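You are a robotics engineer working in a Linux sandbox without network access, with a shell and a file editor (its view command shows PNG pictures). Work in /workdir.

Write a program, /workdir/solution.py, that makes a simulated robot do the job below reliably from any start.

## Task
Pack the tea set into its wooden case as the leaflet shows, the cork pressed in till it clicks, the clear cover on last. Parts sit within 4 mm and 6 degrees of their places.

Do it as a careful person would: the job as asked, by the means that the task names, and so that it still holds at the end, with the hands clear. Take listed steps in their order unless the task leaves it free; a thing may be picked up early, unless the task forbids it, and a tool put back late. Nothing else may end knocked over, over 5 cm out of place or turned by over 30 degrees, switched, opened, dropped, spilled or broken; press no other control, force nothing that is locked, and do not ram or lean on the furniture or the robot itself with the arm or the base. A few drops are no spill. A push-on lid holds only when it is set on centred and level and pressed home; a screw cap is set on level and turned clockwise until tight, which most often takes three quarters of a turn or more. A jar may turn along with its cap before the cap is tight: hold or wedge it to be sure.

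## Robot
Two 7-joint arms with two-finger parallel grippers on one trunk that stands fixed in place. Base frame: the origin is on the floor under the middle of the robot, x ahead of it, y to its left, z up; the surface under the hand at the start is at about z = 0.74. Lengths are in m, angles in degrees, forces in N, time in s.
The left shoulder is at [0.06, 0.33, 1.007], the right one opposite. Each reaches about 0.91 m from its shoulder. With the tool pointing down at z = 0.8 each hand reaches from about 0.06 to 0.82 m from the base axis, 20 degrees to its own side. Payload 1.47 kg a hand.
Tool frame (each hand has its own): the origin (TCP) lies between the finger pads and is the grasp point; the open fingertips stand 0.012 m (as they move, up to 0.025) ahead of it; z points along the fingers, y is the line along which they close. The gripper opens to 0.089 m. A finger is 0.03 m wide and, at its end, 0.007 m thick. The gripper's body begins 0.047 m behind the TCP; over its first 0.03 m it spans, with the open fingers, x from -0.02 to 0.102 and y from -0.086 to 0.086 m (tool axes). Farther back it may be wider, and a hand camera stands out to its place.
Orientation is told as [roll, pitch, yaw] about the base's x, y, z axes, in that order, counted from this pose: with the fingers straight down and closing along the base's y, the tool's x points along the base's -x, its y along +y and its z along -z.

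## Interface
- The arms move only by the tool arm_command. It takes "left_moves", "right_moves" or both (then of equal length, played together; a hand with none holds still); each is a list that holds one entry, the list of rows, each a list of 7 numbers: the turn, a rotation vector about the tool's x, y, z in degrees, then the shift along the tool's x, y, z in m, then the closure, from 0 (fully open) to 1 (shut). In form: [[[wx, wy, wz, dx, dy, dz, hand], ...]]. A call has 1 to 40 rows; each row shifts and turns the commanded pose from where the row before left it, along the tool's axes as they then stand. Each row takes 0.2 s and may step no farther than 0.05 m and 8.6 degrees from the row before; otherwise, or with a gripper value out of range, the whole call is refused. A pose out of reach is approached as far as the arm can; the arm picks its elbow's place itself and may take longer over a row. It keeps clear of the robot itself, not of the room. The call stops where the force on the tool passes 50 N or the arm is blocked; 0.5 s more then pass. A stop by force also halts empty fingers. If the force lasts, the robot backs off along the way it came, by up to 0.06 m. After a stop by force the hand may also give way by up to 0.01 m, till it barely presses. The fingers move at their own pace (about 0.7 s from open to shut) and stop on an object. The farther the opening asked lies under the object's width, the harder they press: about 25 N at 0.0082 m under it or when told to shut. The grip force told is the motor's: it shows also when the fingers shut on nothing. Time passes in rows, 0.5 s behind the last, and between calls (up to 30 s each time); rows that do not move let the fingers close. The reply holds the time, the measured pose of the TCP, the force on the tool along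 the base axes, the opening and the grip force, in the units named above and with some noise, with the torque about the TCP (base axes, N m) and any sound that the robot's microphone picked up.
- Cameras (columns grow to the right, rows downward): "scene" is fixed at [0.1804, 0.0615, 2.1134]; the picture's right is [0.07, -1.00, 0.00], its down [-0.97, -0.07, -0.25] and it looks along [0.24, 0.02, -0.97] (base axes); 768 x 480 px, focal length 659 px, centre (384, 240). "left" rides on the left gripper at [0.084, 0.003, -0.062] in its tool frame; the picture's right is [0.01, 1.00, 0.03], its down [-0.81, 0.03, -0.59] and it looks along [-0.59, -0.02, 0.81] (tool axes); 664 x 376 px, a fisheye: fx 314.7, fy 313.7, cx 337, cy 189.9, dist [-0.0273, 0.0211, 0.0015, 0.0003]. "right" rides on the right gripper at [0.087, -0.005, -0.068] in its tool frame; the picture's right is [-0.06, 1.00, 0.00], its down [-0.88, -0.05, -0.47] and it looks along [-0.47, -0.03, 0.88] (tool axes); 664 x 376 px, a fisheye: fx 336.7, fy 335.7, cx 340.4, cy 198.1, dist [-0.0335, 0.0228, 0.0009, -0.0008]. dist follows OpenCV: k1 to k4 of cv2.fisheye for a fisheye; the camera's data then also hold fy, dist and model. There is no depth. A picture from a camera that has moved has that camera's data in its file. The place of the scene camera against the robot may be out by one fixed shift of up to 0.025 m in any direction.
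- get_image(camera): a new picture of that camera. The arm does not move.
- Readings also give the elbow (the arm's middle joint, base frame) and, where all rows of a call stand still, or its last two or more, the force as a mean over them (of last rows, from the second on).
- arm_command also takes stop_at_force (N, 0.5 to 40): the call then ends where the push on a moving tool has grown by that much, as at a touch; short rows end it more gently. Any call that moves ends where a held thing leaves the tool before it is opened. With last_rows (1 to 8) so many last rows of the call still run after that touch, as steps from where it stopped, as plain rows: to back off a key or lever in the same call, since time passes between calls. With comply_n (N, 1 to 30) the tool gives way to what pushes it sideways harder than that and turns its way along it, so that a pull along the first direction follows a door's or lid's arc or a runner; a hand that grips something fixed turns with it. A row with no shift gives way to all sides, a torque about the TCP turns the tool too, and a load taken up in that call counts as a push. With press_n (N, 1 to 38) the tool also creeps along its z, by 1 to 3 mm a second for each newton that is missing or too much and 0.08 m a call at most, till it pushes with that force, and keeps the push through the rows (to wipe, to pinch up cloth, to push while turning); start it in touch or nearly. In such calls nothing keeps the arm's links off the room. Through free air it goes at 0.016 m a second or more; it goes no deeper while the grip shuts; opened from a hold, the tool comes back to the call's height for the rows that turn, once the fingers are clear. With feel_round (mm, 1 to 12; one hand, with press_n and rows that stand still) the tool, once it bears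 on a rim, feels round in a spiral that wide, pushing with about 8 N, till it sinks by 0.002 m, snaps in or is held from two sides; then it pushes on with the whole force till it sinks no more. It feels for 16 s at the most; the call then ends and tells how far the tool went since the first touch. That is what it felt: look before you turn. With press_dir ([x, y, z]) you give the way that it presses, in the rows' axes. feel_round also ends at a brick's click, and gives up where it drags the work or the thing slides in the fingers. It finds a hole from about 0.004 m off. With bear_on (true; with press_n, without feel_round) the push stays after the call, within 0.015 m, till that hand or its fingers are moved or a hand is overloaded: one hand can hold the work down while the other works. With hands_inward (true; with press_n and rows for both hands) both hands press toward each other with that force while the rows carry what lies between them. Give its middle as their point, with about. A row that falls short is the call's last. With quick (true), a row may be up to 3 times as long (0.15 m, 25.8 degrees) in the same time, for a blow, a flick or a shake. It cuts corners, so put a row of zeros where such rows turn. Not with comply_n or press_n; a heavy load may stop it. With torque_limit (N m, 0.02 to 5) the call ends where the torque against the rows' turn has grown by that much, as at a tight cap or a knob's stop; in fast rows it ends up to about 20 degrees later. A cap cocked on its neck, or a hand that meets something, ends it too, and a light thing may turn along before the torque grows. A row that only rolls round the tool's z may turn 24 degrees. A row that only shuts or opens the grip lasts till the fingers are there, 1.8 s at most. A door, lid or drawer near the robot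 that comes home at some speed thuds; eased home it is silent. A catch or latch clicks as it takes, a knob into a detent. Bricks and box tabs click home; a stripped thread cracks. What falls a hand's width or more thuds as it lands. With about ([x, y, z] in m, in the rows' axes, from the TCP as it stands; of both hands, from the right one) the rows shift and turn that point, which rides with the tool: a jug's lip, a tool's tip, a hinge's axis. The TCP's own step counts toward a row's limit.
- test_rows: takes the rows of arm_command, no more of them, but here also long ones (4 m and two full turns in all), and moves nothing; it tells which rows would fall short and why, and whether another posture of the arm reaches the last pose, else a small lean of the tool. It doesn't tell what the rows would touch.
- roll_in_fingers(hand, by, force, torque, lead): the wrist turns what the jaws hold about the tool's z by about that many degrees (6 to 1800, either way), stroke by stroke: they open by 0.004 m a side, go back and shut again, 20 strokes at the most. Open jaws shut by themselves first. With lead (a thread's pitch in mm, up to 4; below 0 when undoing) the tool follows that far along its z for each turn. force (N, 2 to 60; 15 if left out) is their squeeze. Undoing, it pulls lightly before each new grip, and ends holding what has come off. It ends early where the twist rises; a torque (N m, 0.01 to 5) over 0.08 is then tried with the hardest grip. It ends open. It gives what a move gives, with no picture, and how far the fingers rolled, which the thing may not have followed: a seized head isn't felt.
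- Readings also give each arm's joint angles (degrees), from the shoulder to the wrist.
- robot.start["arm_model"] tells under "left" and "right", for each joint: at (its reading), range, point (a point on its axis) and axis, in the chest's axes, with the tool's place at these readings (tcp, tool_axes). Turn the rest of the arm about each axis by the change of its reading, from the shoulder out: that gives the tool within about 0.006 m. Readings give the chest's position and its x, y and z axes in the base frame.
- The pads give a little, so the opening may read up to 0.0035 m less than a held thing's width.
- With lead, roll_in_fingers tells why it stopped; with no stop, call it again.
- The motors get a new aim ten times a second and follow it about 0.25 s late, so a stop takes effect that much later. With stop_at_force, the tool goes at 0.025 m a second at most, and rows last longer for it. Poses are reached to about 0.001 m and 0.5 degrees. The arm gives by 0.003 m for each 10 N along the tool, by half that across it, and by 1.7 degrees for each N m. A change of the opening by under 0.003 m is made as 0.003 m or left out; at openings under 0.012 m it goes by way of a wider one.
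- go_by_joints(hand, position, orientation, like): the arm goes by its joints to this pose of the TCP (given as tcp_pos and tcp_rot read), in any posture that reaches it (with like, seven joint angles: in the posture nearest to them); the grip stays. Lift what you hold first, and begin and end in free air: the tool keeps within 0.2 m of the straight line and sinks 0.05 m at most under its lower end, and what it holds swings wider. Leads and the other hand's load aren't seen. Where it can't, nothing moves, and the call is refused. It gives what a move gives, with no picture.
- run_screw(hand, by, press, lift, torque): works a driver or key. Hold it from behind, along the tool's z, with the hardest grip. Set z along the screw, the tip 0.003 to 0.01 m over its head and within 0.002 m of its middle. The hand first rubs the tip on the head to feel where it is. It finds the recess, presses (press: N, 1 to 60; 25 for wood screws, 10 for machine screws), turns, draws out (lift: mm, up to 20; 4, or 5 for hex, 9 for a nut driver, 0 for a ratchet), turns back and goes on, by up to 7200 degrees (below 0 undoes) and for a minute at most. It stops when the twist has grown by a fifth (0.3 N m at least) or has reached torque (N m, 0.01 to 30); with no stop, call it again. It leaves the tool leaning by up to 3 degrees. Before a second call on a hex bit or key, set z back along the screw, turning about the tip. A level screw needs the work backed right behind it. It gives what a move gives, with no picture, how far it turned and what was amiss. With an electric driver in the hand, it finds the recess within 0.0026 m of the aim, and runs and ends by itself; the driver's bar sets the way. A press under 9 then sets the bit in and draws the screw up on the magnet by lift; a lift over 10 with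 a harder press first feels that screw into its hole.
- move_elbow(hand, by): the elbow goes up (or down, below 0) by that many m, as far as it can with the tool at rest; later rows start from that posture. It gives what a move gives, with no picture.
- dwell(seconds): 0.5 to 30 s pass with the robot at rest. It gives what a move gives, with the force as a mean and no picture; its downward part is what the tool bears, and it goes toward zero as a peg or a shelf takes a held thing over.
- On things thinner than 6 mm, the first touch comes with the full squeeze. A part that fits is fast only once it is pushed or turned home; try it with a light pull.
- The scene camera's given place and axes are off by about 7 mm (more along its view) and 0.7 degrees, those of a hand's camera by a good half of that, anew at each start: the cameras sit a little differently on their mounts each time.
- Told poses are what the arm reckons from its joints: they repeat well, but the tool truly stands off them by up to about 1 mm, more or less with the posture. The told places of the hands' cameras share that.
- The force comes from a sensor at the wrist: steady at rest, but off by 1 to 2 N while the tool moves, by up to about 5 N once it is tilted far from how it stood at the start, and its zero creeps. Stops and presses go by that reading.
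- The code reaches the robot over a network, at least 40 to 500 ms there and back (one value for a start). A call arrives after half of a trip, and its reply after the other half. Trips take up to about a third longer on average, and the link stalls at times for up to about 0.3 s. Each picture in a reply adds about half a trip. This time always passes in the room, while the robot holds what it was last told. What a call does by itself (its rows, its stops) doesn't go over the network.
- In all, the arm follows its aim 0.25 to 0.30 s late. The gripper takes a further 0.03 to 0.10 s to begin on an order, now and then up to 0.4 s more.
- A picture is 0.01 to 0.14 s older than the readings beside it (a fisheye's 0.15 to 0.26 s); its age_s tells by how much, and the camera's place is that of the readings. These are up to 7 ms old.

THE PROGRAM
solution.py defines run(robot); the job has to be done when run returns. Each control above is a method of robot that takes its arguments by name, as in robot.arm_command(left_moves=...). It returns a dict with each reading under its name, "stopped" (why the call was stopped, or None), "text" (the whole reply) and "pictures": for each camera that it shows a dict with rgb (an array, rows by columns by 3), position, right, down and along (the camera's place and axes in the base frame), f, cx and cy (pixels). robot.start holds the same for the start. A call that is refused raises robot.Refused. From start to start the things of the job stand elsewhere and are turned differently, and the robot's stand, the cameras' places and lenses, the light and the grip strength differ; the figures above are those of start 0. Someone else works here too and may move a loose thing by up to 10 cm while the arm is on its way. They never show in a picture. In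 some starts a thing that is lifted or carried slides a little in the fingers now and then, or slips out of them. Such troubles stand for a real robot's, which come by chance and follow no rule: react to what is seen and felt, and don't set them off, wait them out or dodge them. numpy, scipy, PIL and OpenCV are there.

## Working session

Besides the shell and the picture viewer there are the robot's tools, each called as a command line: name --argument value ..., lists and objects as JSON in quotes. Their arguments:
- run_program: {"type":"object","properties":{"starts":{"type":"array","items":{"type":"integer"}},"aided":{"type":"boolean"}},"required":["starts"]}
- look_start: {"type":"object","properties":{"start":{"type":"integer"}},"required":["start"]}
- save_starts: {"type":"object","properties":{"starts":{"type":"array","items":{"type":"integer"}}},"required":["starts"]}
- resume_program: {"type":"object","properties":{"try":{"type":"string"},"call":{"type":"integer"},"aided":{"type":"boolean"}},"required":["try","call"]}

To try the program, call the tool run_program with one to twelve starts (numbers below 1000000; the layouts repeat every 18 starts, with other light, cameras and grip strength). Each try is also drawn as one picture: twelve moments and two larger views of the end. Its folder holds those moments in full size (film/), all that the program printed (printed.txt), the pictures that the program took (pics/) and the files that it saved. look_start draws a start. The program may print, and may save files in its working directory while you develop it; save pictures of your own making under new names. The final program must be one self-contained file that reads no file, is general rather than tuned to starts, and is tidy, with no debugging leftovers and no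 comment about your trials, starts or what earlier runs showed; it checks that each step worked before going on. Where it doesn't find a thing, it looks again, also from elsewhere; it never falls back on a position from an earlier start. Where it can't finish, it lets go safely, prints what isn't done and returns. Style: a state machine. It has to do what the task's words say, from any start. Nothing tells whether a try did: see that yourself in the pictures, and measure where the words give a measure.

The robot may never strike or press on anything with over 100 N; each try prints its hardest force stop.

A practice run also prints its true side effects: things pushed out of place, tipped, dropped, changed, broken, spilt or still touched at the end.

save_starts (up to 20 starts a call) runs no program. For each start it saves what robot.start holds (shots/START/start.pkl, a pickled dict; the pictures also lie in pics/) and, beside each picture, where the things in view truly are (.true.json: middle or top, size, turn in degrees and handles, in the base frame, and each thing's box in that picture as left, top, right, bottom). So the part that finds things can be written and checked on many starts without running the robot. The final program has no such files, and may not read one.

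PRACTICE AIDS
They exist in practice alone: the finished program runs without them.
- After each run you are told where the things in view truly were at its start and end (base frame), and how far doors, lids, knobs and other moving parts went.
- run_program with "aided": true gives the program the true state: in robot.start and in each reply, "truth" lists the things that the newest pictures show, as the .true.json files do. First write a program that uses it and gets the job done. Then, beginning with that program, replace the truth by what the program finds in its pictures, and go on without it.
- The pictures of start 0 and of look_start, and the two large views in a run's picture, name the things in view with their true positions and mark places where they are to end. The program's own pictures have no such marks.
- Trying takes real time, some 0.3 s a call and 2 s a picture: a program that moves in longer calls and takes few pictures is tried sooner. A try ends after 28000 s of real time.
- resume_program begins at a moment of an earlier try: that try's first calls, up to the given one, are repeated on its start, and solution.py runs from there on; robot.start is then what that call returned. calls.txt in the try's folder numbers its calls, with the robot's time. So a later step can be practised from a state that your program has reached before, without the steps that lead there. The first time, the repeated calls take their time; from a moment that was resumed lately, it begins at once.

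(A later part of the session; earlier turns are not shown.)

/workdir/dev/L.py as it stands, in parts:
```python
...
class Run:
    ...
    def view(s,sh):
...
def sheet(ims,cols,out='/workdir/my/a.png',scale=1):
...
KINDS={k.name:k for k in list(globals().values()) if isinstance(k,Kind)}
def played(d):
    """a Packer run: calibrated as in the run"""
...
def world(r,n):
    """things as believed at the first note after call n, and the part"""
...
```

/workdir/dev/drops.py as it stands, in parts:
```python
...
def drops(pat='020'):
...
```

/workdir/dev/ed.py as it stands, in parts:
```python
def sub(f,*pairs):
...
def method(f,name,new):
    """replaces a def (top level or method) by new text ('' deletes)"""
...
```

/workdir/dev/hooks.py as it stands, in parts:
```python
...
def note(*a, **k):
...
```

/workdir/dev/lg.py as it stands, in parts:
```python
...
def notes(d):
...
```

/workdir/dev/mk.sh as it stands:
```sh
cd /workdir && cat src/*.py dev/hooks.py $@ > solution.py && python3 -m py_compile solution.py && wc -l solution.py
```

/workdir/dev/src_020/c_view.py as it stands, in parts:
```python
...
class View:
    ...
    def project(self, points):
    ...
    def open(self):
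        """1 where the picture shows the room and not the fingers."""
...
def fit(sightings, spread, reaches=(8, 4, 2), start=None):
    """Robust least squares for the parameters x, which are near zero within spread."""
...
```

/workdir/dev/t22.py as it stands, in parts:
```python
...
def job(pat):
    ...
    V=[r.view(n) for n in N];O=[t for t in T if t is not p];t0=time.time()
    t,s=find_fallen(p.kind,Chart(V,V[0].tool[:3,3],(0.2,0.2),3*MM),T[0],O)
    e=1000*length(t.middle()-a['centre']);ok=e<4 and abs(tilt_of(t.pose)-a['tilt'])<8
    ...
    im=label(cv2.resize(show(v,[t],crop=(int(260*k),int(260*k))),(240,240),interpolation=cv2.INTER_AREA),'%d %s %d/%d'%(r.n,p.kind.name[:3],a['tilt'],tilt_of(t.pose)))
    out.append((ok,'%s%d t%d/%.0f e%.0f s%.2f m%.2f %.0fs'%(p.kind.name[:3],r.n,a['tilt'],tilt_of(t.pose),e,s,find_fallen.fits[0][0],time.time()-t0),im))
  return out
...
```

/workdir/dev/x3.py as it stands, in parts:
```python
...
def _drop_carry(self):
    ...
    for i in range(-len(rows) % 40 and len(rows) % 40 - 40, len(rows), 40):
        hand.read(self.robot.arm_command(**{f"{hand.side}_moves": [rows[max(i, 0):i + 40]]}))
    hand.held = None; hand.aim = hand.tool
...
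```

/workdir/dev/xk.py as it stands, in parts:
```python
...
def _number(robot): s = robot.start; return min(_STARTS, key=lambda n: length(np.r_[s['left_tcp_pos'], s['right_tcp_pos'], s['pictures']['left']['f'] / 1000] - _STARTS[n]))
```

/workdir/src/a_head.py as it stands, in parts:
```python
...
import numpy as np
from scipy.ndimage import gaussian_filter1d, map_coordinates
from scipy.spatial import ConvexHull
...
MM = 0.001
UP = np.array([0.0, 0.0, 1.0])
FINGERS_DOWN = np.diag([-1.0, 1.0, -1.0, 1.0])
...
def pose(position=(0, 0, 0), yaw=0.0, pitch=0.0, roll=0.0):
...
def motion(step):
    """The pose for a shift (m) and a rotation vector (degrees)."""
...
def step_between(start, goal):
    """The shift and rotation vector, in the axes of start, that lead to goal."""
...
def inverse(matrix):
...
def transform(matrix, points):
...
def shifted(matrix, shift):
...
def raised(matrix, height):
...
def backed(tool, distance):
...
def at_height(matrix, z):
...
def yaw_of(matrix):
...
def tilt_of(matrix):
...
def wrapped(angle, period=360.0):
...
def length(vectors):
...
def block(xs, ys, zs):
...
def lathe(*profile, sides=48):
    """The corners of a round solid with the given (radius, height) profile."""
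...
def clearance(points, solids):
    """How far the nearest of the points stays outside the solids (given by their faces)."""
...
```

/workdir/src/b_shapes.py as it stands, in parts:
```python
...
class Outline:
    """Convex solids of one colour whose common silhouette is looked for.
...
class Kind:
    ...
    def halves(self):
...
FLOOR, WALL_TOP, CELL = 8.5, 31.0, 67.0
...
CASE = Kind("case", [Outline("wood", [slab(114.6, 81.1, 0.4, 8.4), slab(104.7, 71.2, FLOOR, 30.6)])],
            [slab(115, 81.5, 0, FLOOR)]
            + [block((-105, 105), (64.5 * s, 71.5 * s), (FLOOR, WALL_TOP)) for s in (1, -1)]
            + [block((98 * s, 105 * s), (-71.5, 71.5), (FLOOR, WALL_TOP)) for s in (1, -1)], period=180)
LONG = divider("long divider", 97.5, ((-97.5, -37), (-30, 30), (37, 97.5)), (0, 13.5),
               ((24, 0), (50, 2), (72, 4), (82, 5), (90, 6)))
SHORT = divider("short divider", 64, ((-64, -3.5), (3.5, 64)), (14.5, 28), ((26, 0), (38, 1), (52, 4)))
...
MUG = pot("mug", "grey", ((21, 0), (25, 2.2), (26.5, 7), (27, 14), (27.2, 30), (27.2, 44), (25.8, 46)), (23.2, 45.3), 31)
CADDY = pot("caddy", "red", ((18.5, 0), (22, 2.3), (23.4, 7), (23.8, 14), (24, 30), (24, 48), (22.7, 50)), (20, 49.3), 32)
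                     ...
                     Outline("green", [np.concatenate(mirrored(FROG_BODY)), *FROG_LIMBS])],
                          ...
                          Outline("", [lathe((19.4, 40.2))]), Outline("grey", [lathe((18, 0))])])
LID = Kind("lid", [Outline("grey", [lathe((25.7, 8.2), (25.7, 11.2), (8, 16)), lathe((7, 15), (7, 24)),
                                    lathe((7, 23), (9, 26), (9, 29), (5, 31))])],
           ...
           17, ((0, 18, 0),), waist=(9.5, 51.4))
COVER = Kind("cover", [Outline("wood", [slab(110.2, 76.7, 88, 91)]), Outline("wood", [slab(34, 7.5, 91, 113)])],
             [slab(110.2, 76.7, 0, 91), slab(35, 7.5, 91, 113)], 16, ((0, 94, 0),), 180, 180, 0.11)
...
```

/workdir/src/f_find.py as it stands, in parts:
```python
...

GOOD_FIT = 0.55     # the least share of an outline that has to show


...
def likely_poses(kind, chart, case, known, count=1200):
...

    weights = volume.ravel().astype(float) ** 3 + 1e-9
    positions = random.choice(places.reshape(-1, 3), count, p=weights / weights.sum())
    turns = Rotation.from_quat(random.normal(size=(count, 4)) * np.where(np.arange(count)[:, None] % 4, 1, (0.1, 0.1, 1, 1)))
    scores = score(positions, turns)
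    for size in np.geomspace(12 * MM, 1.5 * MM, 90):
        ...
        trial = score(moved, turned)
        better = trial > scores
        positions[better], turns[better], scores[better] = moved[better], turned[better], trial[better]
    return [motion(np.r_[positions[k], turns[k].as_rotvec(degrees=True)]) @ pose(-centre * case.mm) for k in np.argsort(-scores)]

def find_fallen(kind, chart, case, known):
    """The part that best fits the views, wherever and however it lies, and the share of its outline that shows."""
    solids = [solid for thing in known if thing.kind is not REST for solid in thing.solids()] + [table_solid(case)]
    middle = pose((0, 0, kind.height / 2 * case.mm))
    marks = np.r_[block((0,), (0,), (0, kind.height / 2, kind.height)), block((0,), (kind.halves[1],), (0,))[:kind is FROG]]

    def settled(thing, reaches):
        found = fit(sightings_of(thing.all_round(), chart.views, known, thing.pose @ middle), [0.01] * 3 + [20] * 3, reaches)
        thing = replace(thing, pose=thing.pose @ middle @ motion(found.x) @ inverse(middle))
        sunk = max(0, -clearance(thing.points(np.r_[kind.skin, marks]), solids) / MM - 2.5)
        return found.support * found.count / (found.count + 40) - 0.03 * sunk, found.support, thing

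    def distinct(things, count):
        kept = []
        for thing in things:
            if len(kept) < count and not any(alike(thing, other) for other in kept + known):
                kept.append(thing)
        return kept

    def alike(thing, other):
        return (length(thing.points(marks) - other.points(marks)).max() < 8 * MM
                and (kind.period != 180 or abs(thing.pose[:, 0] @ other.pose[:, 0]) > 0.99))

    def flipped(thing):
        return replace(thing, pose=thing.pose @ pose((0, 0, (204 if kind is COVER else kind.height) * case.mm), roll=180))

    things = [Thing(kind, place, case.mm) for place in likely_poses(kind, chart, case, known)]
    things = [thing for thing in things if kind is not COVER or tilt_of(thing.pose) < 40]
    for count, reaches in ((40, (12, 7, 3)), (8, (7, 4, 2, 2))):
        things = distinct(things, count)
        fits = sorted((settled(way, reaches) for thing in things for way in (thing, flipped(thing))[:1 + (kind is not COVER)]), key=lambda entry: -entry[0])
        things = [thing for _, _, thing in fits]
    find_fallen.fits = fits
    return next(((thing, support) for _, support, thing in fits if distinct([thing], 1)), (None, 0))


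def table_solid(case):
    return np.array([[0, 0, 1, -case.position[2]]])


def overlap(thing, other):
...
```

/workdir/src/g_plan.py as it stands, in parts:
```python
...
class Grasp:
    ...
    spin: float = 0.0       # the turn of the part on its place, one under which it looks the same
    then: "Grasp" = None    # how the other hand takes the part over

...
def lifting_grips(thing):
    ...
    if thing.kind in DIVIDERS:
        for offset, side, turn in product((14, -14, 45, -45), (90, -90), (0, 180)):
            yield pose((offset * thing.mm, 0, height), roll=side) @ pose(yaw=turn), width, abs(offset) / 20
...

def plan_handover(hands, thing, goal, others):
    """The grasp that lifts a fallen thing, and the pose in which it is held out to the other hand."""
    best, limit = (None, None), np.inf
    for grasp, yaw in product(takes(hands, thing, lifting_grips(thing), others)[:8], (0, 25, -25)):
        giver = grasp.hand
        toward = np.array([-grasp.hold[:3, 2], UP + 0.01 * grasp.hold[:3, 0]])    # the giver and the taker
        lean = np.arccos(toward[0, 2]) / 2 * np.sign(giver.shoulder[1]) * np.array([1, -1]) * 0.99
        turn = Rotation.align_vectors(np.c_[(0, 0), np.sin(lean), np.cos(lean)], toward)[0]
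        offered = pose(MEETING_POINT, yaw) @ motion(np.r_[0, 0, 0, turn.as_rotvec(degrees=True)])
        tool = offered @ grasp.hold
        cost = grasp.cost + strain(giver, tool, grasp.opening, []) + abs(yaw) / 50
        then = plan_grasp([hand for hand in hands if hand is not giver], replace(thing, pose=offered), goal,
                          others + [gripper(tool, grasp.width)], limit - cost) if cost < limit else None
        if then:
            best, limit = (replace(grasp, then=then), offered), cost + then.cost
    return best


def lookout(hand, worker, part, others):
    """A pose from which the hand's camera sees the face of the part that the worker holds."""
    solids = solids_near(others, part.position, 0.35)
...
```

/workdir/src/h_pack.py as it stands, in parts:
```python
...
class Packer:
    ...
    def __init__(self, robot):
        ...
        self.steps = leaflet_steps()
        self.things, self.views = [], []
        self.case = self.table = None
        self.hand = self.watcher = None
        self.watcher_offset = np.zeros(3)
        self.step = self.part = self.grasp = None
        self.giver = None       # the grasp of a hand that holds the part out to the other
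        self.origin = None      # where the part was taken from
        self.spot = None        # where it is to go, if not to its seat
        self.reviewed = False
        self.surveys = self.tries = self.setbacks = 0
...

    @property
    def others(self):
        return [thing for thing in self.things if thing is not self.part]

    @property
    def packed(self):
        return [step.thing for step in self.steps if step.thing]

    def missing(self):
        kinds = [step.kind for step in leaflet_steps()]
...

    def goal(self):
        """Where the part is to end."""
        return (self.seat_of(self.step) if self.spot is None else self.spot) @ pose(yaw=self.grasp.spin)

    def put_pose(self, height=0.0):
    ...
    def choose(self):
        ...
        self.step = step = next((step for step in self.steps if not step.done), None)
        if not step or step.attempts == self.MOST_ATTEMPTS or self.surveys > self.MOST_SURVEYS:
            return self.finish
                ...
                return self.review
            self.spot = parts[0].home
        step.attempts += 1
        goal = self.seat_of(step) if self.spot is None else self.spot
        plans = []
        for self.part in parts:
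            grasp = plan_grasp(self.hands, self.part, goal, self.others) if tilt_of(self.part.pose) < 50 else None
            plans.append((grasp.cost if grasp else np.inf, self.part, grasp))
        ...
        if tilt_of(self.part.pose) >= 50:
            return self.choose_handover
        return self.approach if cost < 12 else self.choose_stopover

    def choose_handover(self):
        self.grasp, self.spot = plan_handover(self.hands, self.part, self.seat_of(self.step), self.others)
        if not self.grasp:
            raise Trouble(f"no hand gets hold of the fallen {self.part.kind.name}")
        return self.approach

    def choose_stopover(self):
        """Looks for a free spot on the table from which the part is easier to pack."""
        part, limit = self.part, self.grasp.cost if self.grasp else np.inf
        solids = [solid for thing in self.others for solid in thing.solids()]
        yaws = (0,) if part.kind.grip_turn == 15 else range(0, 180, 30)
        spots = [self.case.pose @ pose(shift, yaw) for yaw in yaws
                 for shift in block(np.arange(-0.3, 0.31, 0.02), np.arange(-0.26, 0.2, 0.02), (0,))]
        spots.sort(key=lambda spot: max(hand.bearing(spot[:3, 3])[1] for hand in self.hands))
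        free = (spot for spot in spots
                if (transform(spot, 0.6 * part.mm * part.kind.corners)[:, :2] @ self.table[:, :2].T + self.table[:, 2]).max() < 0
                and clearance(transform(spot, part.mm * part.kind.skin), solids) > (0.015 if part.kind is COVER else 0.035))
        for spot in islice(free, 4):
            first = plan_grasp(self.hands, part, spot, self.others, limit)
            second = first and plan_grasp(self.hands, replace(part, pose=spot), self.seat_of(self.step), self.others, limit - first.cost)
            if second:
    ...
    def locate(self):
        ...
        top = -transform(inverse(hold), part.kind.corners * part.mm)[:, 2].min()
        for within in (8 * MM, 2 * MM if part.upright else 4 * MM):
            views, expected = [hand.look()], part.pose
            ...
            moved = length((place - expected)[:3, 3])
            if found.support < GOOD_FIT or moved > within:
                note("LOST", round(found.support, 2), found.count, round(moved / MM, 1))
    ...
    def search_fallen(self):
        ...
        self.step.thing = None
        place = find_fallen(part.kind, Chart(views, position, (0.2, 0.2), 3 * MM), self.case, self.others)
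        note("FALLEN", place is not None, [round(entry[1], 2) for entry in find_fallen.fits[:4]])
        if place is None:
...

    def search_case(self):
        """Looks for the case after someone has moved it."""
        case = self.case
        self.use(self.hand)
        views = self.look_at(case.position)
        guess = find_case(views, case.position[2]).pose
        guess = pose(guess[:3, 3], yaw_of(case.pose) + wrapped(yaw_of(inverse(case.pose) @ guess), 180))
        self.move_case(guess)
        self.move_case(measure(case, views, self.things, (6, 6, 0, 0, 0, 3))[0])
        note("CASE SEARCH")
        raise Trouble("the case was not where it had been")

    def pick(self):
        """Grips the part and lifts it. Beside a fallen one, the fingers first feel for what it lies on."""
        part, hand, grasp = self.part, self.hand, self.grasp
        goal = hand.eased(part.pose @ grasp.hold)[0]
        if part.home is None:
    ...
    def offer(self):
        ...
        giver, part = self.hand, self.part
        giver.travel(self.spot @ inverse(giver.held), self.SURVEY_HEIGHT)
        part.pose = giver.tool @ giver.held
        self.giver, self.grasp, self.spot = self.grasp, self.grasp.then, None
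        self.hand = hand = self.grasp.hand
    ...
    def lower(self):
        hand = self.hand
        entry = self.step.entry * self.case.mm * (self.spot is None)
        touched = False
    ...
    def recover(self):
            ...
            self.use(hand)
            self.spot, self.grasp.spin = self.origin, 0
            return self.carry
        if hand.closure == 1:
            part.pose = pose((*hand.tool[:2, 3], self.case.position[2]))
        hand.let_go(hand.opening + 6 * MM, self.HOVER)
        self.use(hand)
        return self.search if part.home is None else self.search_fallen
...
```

```bash
cd /workdir/dev; cat > e1.py <<'EOF'
from ed import *
method('h_pack','search_case','''
    def search_case(self):
        """Looks for the case after someone has moved it."""
        case = self.case
        self.use(self.hand)
        views = self.look_at(case.position)
        guess = find_case(views, case.position[2]).pose
        self.move_case(pose(guess[:3, 3], yaw_of(case.pose) + wrapped(yaw_of(inverse(case.pose) @ guess), 180)))
        place, found = measure(case, views, self.things, (6, 6, 0, 0, 0, 3))
        self.move_case(place)
        self.step.attempts += 1
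        note("CASE SEARCH", found.support)
        if found.support < GOOD_FIT or self.step.attempts > self.MOST_ATTEMPTS:
            raise Trouble("the case does not show clearly")
        return self.carry
''')
sub('h_pack','step.attempts == self.MOST_ATTEMPTS','step.attempts >= self.MOST_ATTEMPTS',
'''        if hand.closure == 1:
            part.pose = pose((*hand.tool[:2, 3], self.case.position[2]))
        hand.let_go(hand.opening + 6 * MM, self.HOVER)
''','''        shut = hand.closure == 1
        if shut:
            part.pose = pose((*hand.tool[:2, 3], self.case.position[2]))
        hand.let_go(hand.opening + 12 * MM * shut, self.HOVER)
''',
'''        views = []
        for roll in sorted((-120, 0, 120), reverse=bool(hand.roll > 0)):
            self.move_over(pose(position, hand.bearing(position)[0] + roll - 180) @ FINGERS_DOWN)
            views.append(hand.look())
''','''        solids, views = solids_near(self.others, position), []
        for roll in sorted((-120, 0, 120), reverse=bool(hand.roll > 0)):
            tool = pose(position, hand.bearing(position)[0] + roll - 180) @ FINGERS_DOWN
            free = clearance(transform(tool, hand_points(FULL_OPENING)), solids) > 0.02
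            self.move_over(tool if free else at_height(tool, self.SURVEY_HEIGHT))
            views.append(hand.look())
''')
method('f_find','find_fallen','''
def find_fallen(kind, chart, case, known):
    """The pose in which a part best fits the views, wherever and however it lies, or None."""
    solids = [solid for thing in known if thing.kind is not REST for solid in thing.solids()] + [table_solid(case)]
    middle = pose((0, 0, kind.height / 2 * case.mm))
    marks = np.r_[block((0,), (0,), (0, kind.height / 2, kind.height)), block((0,), (kind.halves[1],), (0,))[:kind is FROG]]
    body = kind.corners if kind is COVER else np.r_[kind.skin, marks]

    def settled(thing, reaches):
        found = fit(sightings_of(thing.all_round(), chart.views, known, thing.pose @ middle), [0.01] * 3 + [20] * 3, reaches)
        thing = replace(thing, pose=thing.pose @ middle @ motion(found.x) @ inverse(middle))
        sunk = max(0, -clearance(thing.points(body), solids) / MM - 2.5)
        return found.support * found.count / (found.count + 40) - 0.03 * sunk, thing

    def alike(thing, other):
        return (length(thing.points(marks) - other.points(marks)).max() < 8 * MM
                and (kind.period != 180 or abs(thing.pose[:, 0] @ other.pose[:, 0]) > 0.99))

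    def distinct(things, count):
        kept = []
        for thing in things:
            if len(kept) < count and not any(alike(thing, other) for other in kept + known):
                kept.append(thing)
        return kept

    things = [Thing(kind, place, case.mm) for place in likely_poses(kind, chart, case, known)]
    flips = [middle @ pose(roll=roll) @ inverse(middle) for roll in ((0,) if kind is COVER else (0, 180))]
    for count, reaches in ((40, (12, 7, 3)), (8, (7, 4, 2, 2))):
        fits = [settled(replace(thing, pose=thing.pose @ flip), reaches) for thing in distinct(things, count) for flip in flips]
        fits.sort(key=lambda entry: -entry[0])
        things = [thing for _, thing in fits]
    find_fallen.fits = fits
    return next((levelled(thing.pose, case) for merit, thing in fits if merit > 0.45 and distinct([thing], 1)), None)


def levelled(place, case):
    """A pose that is nearly upright is made so, on the table or the case's floor if it is about there."""
    levels = case.position[2] + np.array([0, FLOOR]) * case.mm
    z = next((level for level in levels if abs(level - place[2, 3]) < 1.5 * MM), place[2, 3])
    return standing(place, z) if tilt_of(place) < 3 else place
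''')
sub('h_pack','[round(entry[1], 2) for','[round(entry[0], 2) for')
sub('f_find','''    turns = Rotation.from_quat(random.normal(size=(count, 4)) * np.where(np.arange(count)[:, None] % 4, 1, (0.1, 0.1, 1, 1)))
''','''    tumbled = (random.uniform(size=(count, 1)) < 0.75) & (kind is not COVER)
    turns = Rotation.from_quat(random.normal(size=(count, 4)) * np.where(tumbled, 1, (0.1, 0.1, 1, 1)))
''','''        better = trial > scores
''','''        better = (trial > scores) & ((kind is not COVER) | (turned.as_matrix()[:, 2, 2] > 0.8))
''')
EOF
python3 e1.py; rm e1.py
python3 - <<'EOF'
s=open('t22.py').read()
s=s.replace("t,s=find_fallen(p.kind,Chart(V,V[0].tool[:3,3],(0.2,0.2),3*MM),T[0],O)","P=find_fallen(p.kind,Chart(V,V[0].tool[:3,3],(0.2,0.2),3*MM),T[0],O);s=P is not None;t=replace(p,pose=P) if s else find_fallen.fits[0][1]")
s=s.replace("s%.2f m","s%d m").replace(" %.0fs'"," '").replace(",time.time()-t0)",")")
open('t22.py','w').write(s)
s=open('L.py').read()
s=s.replace("def played(d):","KINDS['gripper']=gripper(np.eye(4),0.03).kind\ndef played(d):")
open('L.py','w').write(s)
EOF
export OMP_NUM_THREADS=1; time python3 t22.py; python3 - <<'EOF'
from lg import *
S={}
for d in sorted(glob.glob('/workdir/runs/01[68]*')):
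    st=''
    for n,t,x,err,name,e in notes(d):
        if x.startswith('state'): st=x.split()[1];k=0
        if x.startswith('target case') and st=='aim' and not k: k=1;S.setdefault(name,[]).append((float(x.split()[-2]),int(x.split()[-1])))
for k,v in S.items(): print(k,sorted(v)[:3])
EOF
```

```text
True 26 cad36 t0/0 e1 s1 m0.74 ; cor34 t0/0 e1 s1 m0.76 ; cor36 t19/18 e1 s1 m0.84 ; cov34 t8/8 e1 s1 m0.85 ; cup34 t0/0 e1 s1 m0.82 ; cup34 t79/79 e2 s1 m0.74 ; cup34 t79/79 e2 s1 m0.74 ; cup36 t0/0 e0 s1 m0.81 ; cup36 t0/0 e1 s1 m0.81 ; cup36 t53/53 e1 s1 m0.61 ; cup38 t0/0 e0 s1 m0.79 ; cup38 t180/178 e1 s1 m0.63 ; cup38 t79/79 e1 s1 m0.61 ; cup40 t79/79 e2 s1 m0.75 ; cup41 t59/59 e2 s1 m0.78 ; cup41 t6/6 e2 s1 m0.78 ; fro34 t90/88 e2 s1 m0.50 ; fro36 t0/0 e1 s1 m0.54 ; fro40 t0/0 e2 s1 m0.55 ; fro41 t90/88 e0 s0 m0.42 ; inf40 t180/177 e4 s1 m0.57 ; inf41 t15/15 e2 s1 m0.64 ; lon41 t72/70 e2 s1 m0.89 ; mug36 t140/141 e2 s1 m0.63 ; mug41 t17/17 e3 s1 m0.78 ; sho41 t92/91 e2 s1 m0.76 
False 12 cad41 t90/76 e12 s0 m0.18 ; cor41 t42/120 e55 s0 m0.23 ; cov38 t0/16 e12 s0 m-0.06 ; cov41 t14/2 e162 s0 m-0.18 ; cup41 t20/150 e20 s0 m0.38 ; inf36 t0/27 e445 s0 m0.35 ; lid34 t135/36 e160 s0 m0.30 ; lid36 t135/40 e178 s0 m0.35 ; lid38 t0/25 e172 s0 m0.14 ; lid40 t0/38 e15 s0 m0.24 ; lid41 t23/153 e8 s0 m0.29 ; sho41 t90/51 e3 s1 m0.68 
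long divider [(0.99, 134), (0.99, 226), (1.0, 153)]
short divider [(0.95, 224), (0.95, 228), (0.95, 231)]
caddy [(0.95, 180), (0.97, 179), (0.98, 119)]
frog [(0.94, 182), (0.94, 187), (0.96, 189)]
mug [(0.96, 158), (0.97, 161), (0.98, 140)]
cork [(0.89, 126), (0.91, 135), (0.92, 113)]
infuser [(0.95, 150), (0.97, 178), (0.97, 198)]
lid [(0.99, 133), (0.99, 135), (0.99, 148)]
cup [(0.91, 94), (0.93, 112), (0.93, 114)]
cover [(0.83, 116), (0.85, 119), (0.88, 106)]
real	2m19.142s
user	3m36.833s
sys	0m0.438s
```

View /workdir/my/a.png

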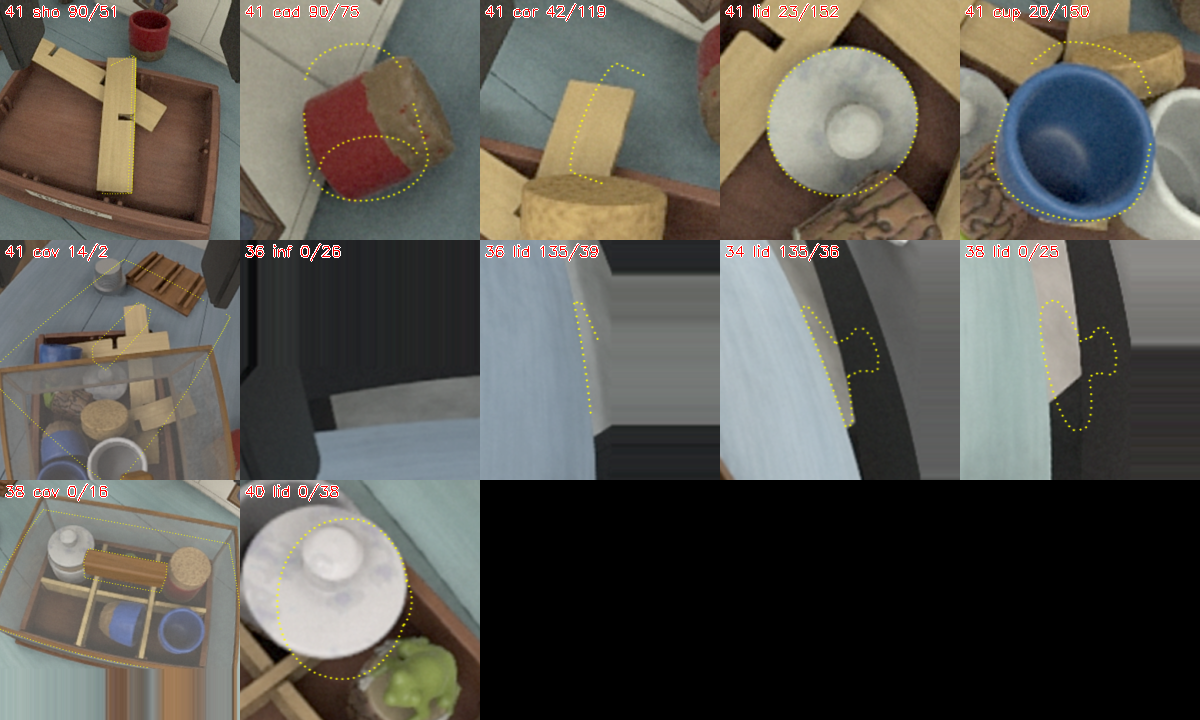

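```bash
cd /workdir/dev; cat > e1.py <<'EOF'
from ed import *
sub('f_find','def find_fallen(kind, chart, case, known):','def find_fallen(kind, chart, case, known, guesses):',
'''    things = [Thing(kind, place, case.mm) for place in likely_poses(kind, chart, case, known)]
    flips = [middle @ pose(roll=roll) @ inverse(middle) for roll in ((0,) if kind is COVER else (0, 180))]
''','''    things = [Thing(kind, place, case.mm) for place in guesses + likely_poses(kind, chart, case, known)]
    flips = [middle @ pose(roll=roll) @ inverse(middle) for roll in (range(-16, 17, 8) if kind is COVER else (0, 180))]
''','''    middle = pose((0, 0, kind.height / 2 * case.mm))
''','''    middle = pose(UP * kind.height * (0.9 if kind is COVER else 0.5) * case.mm)
''','merit > 0.45','merit > FAIR_FIT',
'''GOOD_FIT = 0.55     # the least share of an outline that has to show
''','''GOOD_FIT, FAIR_FIT = 0.55, 0.4      # the share of its outline that a standing and a fallen thing have to show
''','''    weights = volume.ravel().astype(float) ** 3 + 1e-9
''','''    broad = grey_opening(volume, (int(0.07 / chart.step),) * 2 + (1,)) * (colour == "grey")
    weights = (volume - broad).ravel().astype(float) ** 3 + 1e-9
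''')
sub('a_head','gaussian_filter1d, map','gaussian_filter1d, grey_opening, map')
s=open('/workdir/src/b_shapes.py').read()
a=s.index('LID = Kind(');b=s.index('COVER = Kind(')
s=s[:a]+'''LID_BODY = [lathe((25.7, 8.2), (25.7, 11.2), (8, 16)), lathe((7, 15), (7, 24)), lathe((7, 23), (9, 26), (9, 29), (5, 31))]
LID = Kind("lid", [Outline("grey", LID_BODY)],
           [lathe((16, 0), (26, 8), (26, 11), (8, 16), sides=16), lathe((8, 16), (9, 31), sides=16)],
           17, ((0, 18, 0),), waist=(9.5, 51.4),
           all_round=[Outline("grey", LID_BODY), Outline("grey", [lathe((9, 28))]), Outline("bark", [lathe((17, 0))])])
'''+s[b:]
open('/workdir/src/b_shapes.py','w').write(s)
sub('h_pack','''        place = find_fallen(part.kind, Chart(views, position, (0.2, 0.2), 3 * MM), self.case, self.others)
''','''        guesses = [guess for guess in (self.seat_of(self.step), part.home) if guess is not None]
        place = find_fallen(part.kind, Chart(views, position, (0.2, 0.2), 3 * MM), self.case, self.others, guesses)
''','''        for within in (8 * MM, 2 * MM if part.upright else 4 * MM):''','''        least, steady = (GOOD_FIT, 2 * MM) if part.upright else (FAIR_FIT, 4 * MM)
        for within in (8 * MM, steady):''','if found.support < GOOD_FIT or moved > within','if found.support < least or moved > within')
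EOF
python3 e1.py; rm e1.py
sed -i 's/3\*MM),T\[0\],O)/3*MM),T[0],O,[T[0].pose@pose(np.array(st.seat)*T[0].mm,st.yaw) for st in leaflet_steps() if st.kind is p.kind][:1])/' t22.py
export OMP_NUM_THREADS=1; time python3 t22.py lid,cov,inf
```

```text
True 5 cov34 t8/8 e1 s1 m0.85 ; cov38 t0/0 e1 s0 m0.91 ; inf40 t180/178 e4 s1 m0.54 ; inf41 t15/15 e2 s1 m0.63 ; lid38 t0/0 e0 s1 m0.68 
False 6 cov41 t14/1 e157 s0 m0.01 ; inf36 t0/50 e43 s0 m0.30 ; lid34 t135/0 e76 s1 m0.55 ; lid36 t135/38 e180 s0 m0.26 ; lid40 t0/11 e23 s0 m0.25 ; lid41 t23/174 e101 s0 m0.31 
real	1m4.859s
user	1m37.773s
sys	0m0.308s
```

View /workdir/my/a.png

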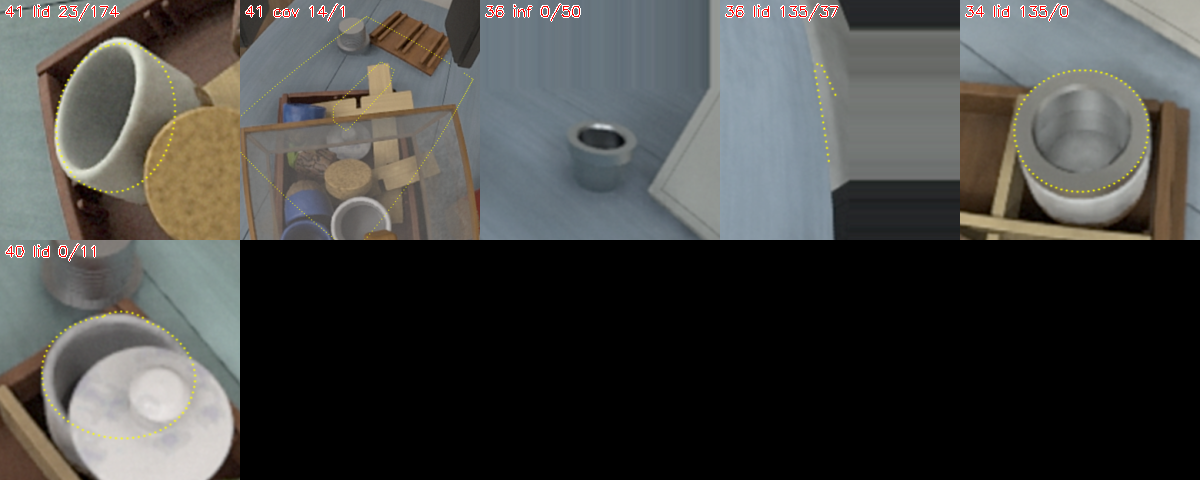

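```bash
cd /workdir/dev; cat > t23.py <<'EOF'
from drops import *
ims=[]
for pat in ('020_start34','020_start36'):
  for r,N,T,p,a,far in drops(pat):
    if p.kind is LID:
        print(a)
        for n in N:
            v=r.view(n);c=v.project(np.array([a['centre']]))[0]
            ims.append((255*(cv2.resize(cv2.getRectSubPix(v.rgb,(140,140),(float(c[0]),float(c[1]))),(200,200))[::-1,::-1,::-1]/255.)**.7).astype(np.uint8).copy())
sheet(ims,6)
EOF
python3 t23.py | cut -c1-200
```

```text
{'name': 'white mug lid', 'centre': [0.521, 0.219, 0.768], 'size': [0.049, 0.049, 0.029], 'yaw': -158.0, 'tilt': 135, 'foot_top_z': [0.735, 0.8]}
{'name': 'white mug lid', 'centre': [0.564, 0.272, 0.755], 'size': [0.049, 0.049, 0.029], 'yaw': 177.0, 'tilt': 135, 'foot_top_z': [0.722, 0.787]}
```

View /workdir/my/a.png

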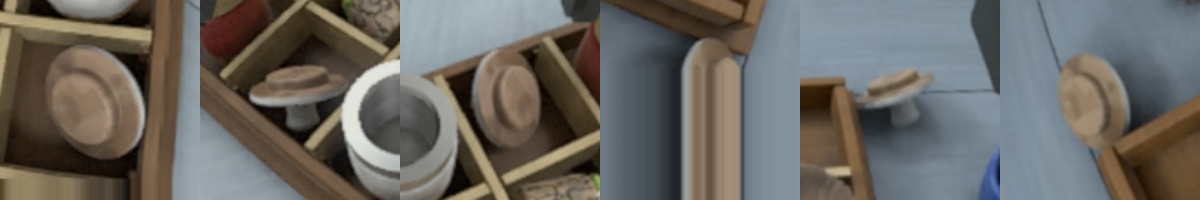

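```bash
cd /workdir/dev; cat > e1.py <<'EOF'
from ed import *
sub('f_find','''        return (length(thing.points(marks) - other.points(marks)).max() < 8 * MM''','''        return (other.kind is kind and length(thing.points(marks) - other.points(marks)).max() < 8 * MM''')
EOF
python3 e1.py; rm e1.py; cat > t24.py <<'EOF'
from L import *
r=played('018_start28');T,_=world(r,60);case=T[0];H=list(r.hands.values());rng=np.random.default_rng(1)
O=[t for t in T if t.kind in (CASE,LEAFLET)]
for kind,tilt in ((LONG,90),(SHORT,90),(LONG,70),(CUP,79),(CUP,180),(MUG,90),(MUG,180),(CADDY,90),(FROG,90),(CORK,180),(CORK,90),(INFUSER,180),(INFUSER,78),(LID,135)):
    st=[s for s in leaflet_steps() if s.kind is kind][0];goal=case.pose@pose(np.array(st.seat)*case.mm,st.yaw);out=[];t0=time.time()
    for k in range(8):
        P=pose((rng.uniform(.4,.6),case.position[1]+rng.choice([-.27,.27]),0),rng.uniform(0,360),0,tilt*rng.choice([-1,1]))
        t=Thing(kind,P,case.mm);t.pose=raised(P,case.position[2]-t.points(kind.corners)[:,2].min())
        g,off=plan_handover(H,t,goal,O)
        if not g: out.append('none');continue
        a,b=off@g.hold,off@g.then.hold
        c=min(clearance(transform(a,hand_points(g.opening)),gripper(backed(b,d),g.then.opening).solids()) for d in (0,.03,.06))
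        out.append('%s r%.0f/%.0f t%.0f c%.0f'%(g.hand.side[0],g.hand.roll_for(a),g.then.hand.roll_for(b),tilt_of(a@FINGERS_DOWN),c*1000))
    print(kind.name[:4],tilt,'%.1fs'%((time.time()-t0)/8),' | '.join(out))
EOF
python3 t24.py
```

```text
long 90 0.3s l r-1/2 t45 c2 | r r1/-2 t45 c2 | r r151/-14 t45 c2 | l r-151/14 t45 c2 | r r1/-2 t45 c2 | l r-1/2 t45 c2 | l r-1/2 t45 c2 | r r1/-2 t45 c2
shor 90 0.4s r r1/-2 t45 c3 | l r-1/2 t45 c3 | r r1/-2 t45 c3 | r r1/-2 t45 c3 | l r-1/2 t45 c3 | r r1/-2 t45 c3 | l r-1/2 t45 c3 | l r-1/2 t45 c3
long 70 0.4s l r-1/2 t45 c2 | l r-1/2 t45 c2 | r r1/-2 t45 c2 | l r-151/14 t45 c2 | l r-1/2 t45 c2 | r r1/-2 t45 c2 | l r-1/2 t45 c2 | l r-1/2 t45 c2
cup 79 0.9s l r-83/-96 t40 c5 | r r-97/-84 t39 c5 | r r-97/-84 t39 c5 | l r-83/-96 t40 c5 | r r83/96 t40 c5 | r r-97/-84 t39 c5 | l r97/-96 t39 c5 | l r97/-96 t39 c5/workdir/src/g_plan.py:108: RuntimeWarning: invalid value encountered in arccos
  lean = np.arccos(toward[0, 2]) / 2 * np.sign(giver.shoulder[1]) * np.array([1, -1]) * 0.99
Traceback (most recent call last):
  File "/workdir/dev/t24.py", line 9, in <module>
    g,off=plan_handover(H,t,goal,O)
          ~~~~~~~~~~~~~^^^^^^^^^^^^
  File "/workdir/src/g_plan.py", line 109, in plan_handover
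    turn = Rotation.align_vectors(np.c_[(0, 0), np.sin(lean), np.cos(lean)], toward)[0]
           ~~~~~~~~~~~~~~~~~~~~~~^^^^^^^^^^^^^^^^^^^^^^^^^^^^^^^^^^^^^^^^^^^^^^^^^^^
  File "scipy/spatial/transform/_rotation.pyx", line 3649, in scipy.spatial.transform._rotation.Rotation.align_vectors
numpy.linalg.LinAlgError: SVD did not converge
```

```bash
cd /workdir/dev; cat > e1.py <<'EOF'
from ed import *
method('g_plan','plan_handover','''
def plan_handover(hands, thing, goal, others):
    """The grasp that lifts a fallen thing, and the pose in which it is held out to the other hand.

    In that pose both hands lean by the same angle, each to its own side.
    """
    best, limit = (None, None), np.inf
    for grasp, yaw in product(takes(hands, thing, lifting_grips(thing), others)[:8], (0, 25, -25)):
        giver, takers = grasp.hand, [hand for hand in hands if hand is not grasp.hand]
        x, y, _ = grasp.hold[:3, :3] @ (0.01, 0, -1)
        offered = (pose(MEETING_POINT, yaw + 90 * np.sign(giver.shoulder[1]), -tilt_of(grasp.hold @ FINGERS_DOWN) / 2)
                   @ pose(yaw=-np.degrees(np.arctan2(y, x))))
        tool = offered @ grasp.hold
        cost = grasp.cost + strain(giver, tool, grasp.opening, []) + abs(giver.roll_for(tool)) / 60 + abs(yaw) / 50
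        then = cost < limit and plan_grasp(takers, replace(thing, pose=offered), goal,
                                           others + [gripper(tool, grasp.opening)], limit - cost)
        if then:
            best, limit = (replace(grasp, then=then), offered), cost + then.cost
    return best
''')
sub('g_plan','(14, -14, 45, -45)','(21, -21, 48, -48)')
EOF
python3 e1.py; rm e1.py; sed -i 's/range(8)/range(5)/' t24.py; python3 t24.py
cat > x4.py <<'EOF'
# recovery test: a part is let go once during the carry (or the belief about the case is shifted)
_rng = np.random.default_rng()
_carry = Packer.carry
_PLAN = {}
exec(open('/workdir/dev/plan.py').read()) if False else None
def _drop_carry(self):
    hand, part = self.hand, self.part
    if not hasattr(self, '_set'):
        self._set = dict(_PLANS[_number(self.robot)]); last = max(self._set)
        if last < 12:
            for s in self.steps[last + 1:]: s.done = True
    i = self.steps.index(self.step)
    if self.spot is not None or i not in self._set: return _carry(self)
    how = self._set.pop(i)
    if how == 'case':
        self.move_case(shifted(self.case.pose @ pose(yaw=8), (-0.03, 0.06, 0))); note("DROP case belief"); return _carry(self)
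    self.tries = 0
    goal = self.put_pose(part.kind.hover); Z = []
    if isinstance(how, tuple):      # lay it over on a free spot of the table
        solids = [s for t in self.others for s in t.solids()]
        spots = [p for p in block(np.arange(0.42, 0.62, 0.02), np.arange(-0.2, 0.21, 0.02) + hand.shoulder[1] * 0.6, (self.case.position[2] + 0.005,)) if (p[:2] @ self.table[:, :2].T + self.table[:, 2]).max() < 0.0]
        p = max(spots, key=lambda p: clearance(p[None], solids))
        goal = pose(p + UP * how[2], hand.bearing(p)[0] - 180, how[1], how[0]) @ FINGERS_DOWN
        hand.travel(goal, 0.95); hand.held = None; hand.set_opening(hand.opening + 0.03); hand.go(raised(hand.aim, 0.06)); hand.set_opening(0)
        note("DROP", part.kind.name, how); raise Trouble("test drop")
    hand.travel = lambda g, z: Z.append(z); self.move_over(goal); del hand.travel
    poses = hand.through(hand.arc(goal, Z[0]) + [goal] * 4)
    k = next((i for i, p in enumerate(poses) if length((p - goal)[:2, 3]) < how), len(poses) - 2)
    rows = []
    for i, g in enumerate(poses[:k + 3]):
        s = step_between(hand.aim, g); hand.aim = g
        rows.append([float(v) for v in (*s[3:], *s[:3], 1 if i < k else 1 - max(hand.opening + 0.005, 0.012) / FULL_OPENING)])
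    for i in range(-len(rows) % 40 and len(rows) % 40 - 40, len(rows), 40):
        hand.read(self.robot.arm_command(**{f"{hand.side}_moves": [rows[max(i, 0):i + 40]]}))
    hand.held = None; hand.aim = hand.tool; hand.set_opening(0)
    note("DROP", part.kind.name, how); raise Trouble("test drop")
Packer.carry = _drop_carry
EOF
sed -i '/^_PLAN = /d;/^exec(open/d' x4.py
cat > xp.py <<'EOF'
_PLANS = {28: {0: (45, 0, 0.06), 1: (-45, 0, 0.06), 2: 0.01}, 33: {0: 0.01, 1: 'case', 2: -1, 3: (0, -50, 0.05)}}
EOF
sh mk.sh dev/xk.py dev/x4.py dev/xp.py
```

```text
long 90 0.2s l r0/3 t45 c9 | r r-0/-3 t45 c9 | l r0/3 t45 c9 | l r-151/14 t45 c9 | r r-0/-3 t45 c9
shor 90 0.1s l r0/3 t45 c11 | l r0/3 t45 c11 | r r-0/-3 t45 c11 | r r-0/-3 t45 c11 | l r0/3 t45 c11
long 70 0.2s l r0/3 t45 c9 | r r-0/-3 t45 c9 | l r0/3 t45 c9 | r r-0/-3 t45 c9 | l r0/3 t45 c9
cup 79 0.5s l r97/-96 t40 c5 | l r-53/-79 t40 c5 | l r-53/-79 t40 c5 | r r53/79 t40 c5 | l r-53/-79 t40 c5
cup 180 4.3s l r-134/59 t90 c25 | r r134/16 t90 c21 | l r-134/59 t90 c25 | l r-134/59 t90 c25 | l r-134/59 t90 c25
mug 90 0.3s r r-89/88 t45 c9 | r r-89/88 t45 c9 | none | r r91/88 t45 c9 | r r-89/88 t45 c9
mug 180 2.1s none | none | r r134/-74 t90 c32 | none | r r134/-74 t90 c32
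cadd 90 1.2s l r-91/-88 t45 c10 | r r-89/88 t45 c10 | l r-91/-88 t45 c10 | l r89/-88 t45 c10 | r r91/88 t45 c10
frog 90 0.3s r r-87/-92 t45 c6 | r r-87/88 t45 c6 | r r-87/88 t45 c6 | l r87/-88 t45 c6 | l r87/92 t45 c6
cork 180 1.6s l r-134/74 t90 c16 | r r134/-74 t90 c16 | l r-134/74 t90 c16 | r r134/-74 t90 c16 | l r-134/74 t90 c16
cork 90 0.1s r r-89/-3 t45 c15 | none | l r89/3 t45 c15 | l r89/3 t45 c15 | l r89/3 t45 c15
infu 180 1.7s r r134/-74 t90 c27 | r r134/-74 t90 c27 | none | none | none
infu 78 0.3s none | r r-98/-84 t39 c7 | r r52/79 t39 c7 | r r52/79 t39 c7 | none
lid 135 0.4s r r-56/-34 t68 c18 | r r-56/-34 t68 c18 | none | r r-56/-34 t68 c18 | r r-56/-34 t68 c18
1930 solution.py
```

```bash
cd /workdir/dev; cat > e1.py <<'EOF'
from ed import *
sub('g_plan','''    then: "Grasp" = None ''','''    spot: np.ndarray = None  # where the part is brought, if not to its seat
    then: "Grasp" = None ''',
'''    """The grasp that lifts a fallen thing, and the pose in which it is held out to the other hand.

    In that pose both hands lean by the same angle, each to its own side.
    """
    best, limit = (None, None), np.inf
''','''    """The cheapest grasp that lifts a fallen thing and holds it out to the other hand, if any.

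    Where they meet, both hands lean by the same angle, each to its own side.
    """
    best, limit = None, np.inf
''','(replace(grasp, then=then), offered), cost','replace(grasp, spot=offered, then=then), cost')
sub('h_pack','''        self.spot = None        # where it is to go, if not to its seat
''','',
'''    def missing(self):''','''    @property
    def seating(self):
        """Whether the part is on its way to its seat."""
        return self.grasp.spot is None

    def missing(self):''',
'''        self.spot = None
        if step.kind is COVER''','''        spot = None
        if step.kind is COVER''','self.spot = parts[0].home','spot = parts[0].home',
'''        goal = self.seat_of(step) if self.spot is None else self.spot
''','',
'''            grasp = plan_grasp(self.hands, self.part, goal, self.others) if''','''            grasp = self.plan(self.part, spot) if''',
'''        return (self.seat_of(self.step) if self.spot is None else self.spot) @ pose(yaw=self.grasp.spin)
''','''        return self.place(self.grasp.spot) @ pose(yaw=self.grasp.spin)
''',
'''    def goal(self):''','''    def place(self, spot):
        return self.seat_of(self.step) if spot is None else spot

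    def plan(self, part, spot, limit=np.inf):
        grasp = plan_grasp(self.hands, part, self.place(spot), self.others, limit)
        return grasp and replace(grasp, spot=spot)

    def free_spots(self):
        """A few poses on the table, near both arms, where there is room for the part."""
        part = self.part
        solids = [solid for thing in self.others for solid in thing.solids()]
        yaws = (0,) if part.kind.grip_turn == 15 else range(0, 180, 30)
        spots = [self.case.pose @ pose(shift, yaw) for yaw in yaws
                 for shift in block(np.arange(-0.3, 0.31, 0.02), np.arange(-0.26, 0.2, 0.02), (0,))]
        spots.sort(key=lambda spot: max(hand.bearing(spot[:3, 3])[1] for hand in self.hands))
        free = (spot for spot in spots
                if (transform(spot, 0.6 * part.mm * part.kind.corners)[:, :2] @ self.table[:, :2].T + self.table[:, 2]).max() < 0
                and clearance(transform(spot, part.mm * part.kind.skin), solids) > (0.015 if part.kind is COVER else 0.035))
        return list(islice(free, 4))

    def goal(self):''',
'self.spot @ inverse(giver.held)','self.grasp.spot @ inverse(giver.held)',
'self.giver, self.grasp, self.spot = self.grasp, self.grasp.then, None','self.giver, self.grasp = self.grasp, self.grasp.then',
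'self.spot, self.grasp.spin = self.origin, 0','self.grasp = replace(self.grasp, spot=self.origin, spin=0)')
method('h_pack','choose_handover','''
    def choose_handover(self):
        """Plans how one hand lifts a part that has fallen over, and the other takes it from there."""
        for spot in [None] + self.free_spots():
            self.grasp = plan_handover(self.hands, self.part, self.place(spot), self.others)
            if self.grasp:
                self.grasp.then.spot = spot
                return self.approach
        raise Trouble(f"no hand gets hold of the fallen {self.part.kind.name}")
''')
method('h_pack','choose_stopover','''
    def choose_stopover(self):
        """Looks for a free spot on the table from which the part is easier to pack."""
        limit = self.grasp.cost if self.grasp else np.inf
        for spot in self.free_spots():
            first = self.plan(self.part, spot, limit)
            second = first and self.plan(replace(self.part, pose=spot), None, limit - first.cost)
            if second:
                self.grasp, limit = first, first.cost + second.cost
        note("stopover", limit, self.grasp and not self.seating)
        if not self.grasp:
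            raise Trouble(f"no hand can bring the {self.part.kind.name} to its place")
        return self.approach
''')
p='/workdir/src/h_pack.py';s=open(p).read().replace('(self.spot is None)','self.seating').replace('self.spot is None','self.seating');open(p,'w').write(s)
EOF
python3 e1.py; rm e1.py; grep -n "self.spot" ../src/*; sed -i 's/self.spot is not None or/not self.seating or/' x4.py;  sh mk.sh dev/xk.py dev/x4.py dev/xp.py; python3 -m pyflakes ../solution.py 2>&1 | head
```

```text
1949 solution.py
python3.13: No module named pyflakes
```

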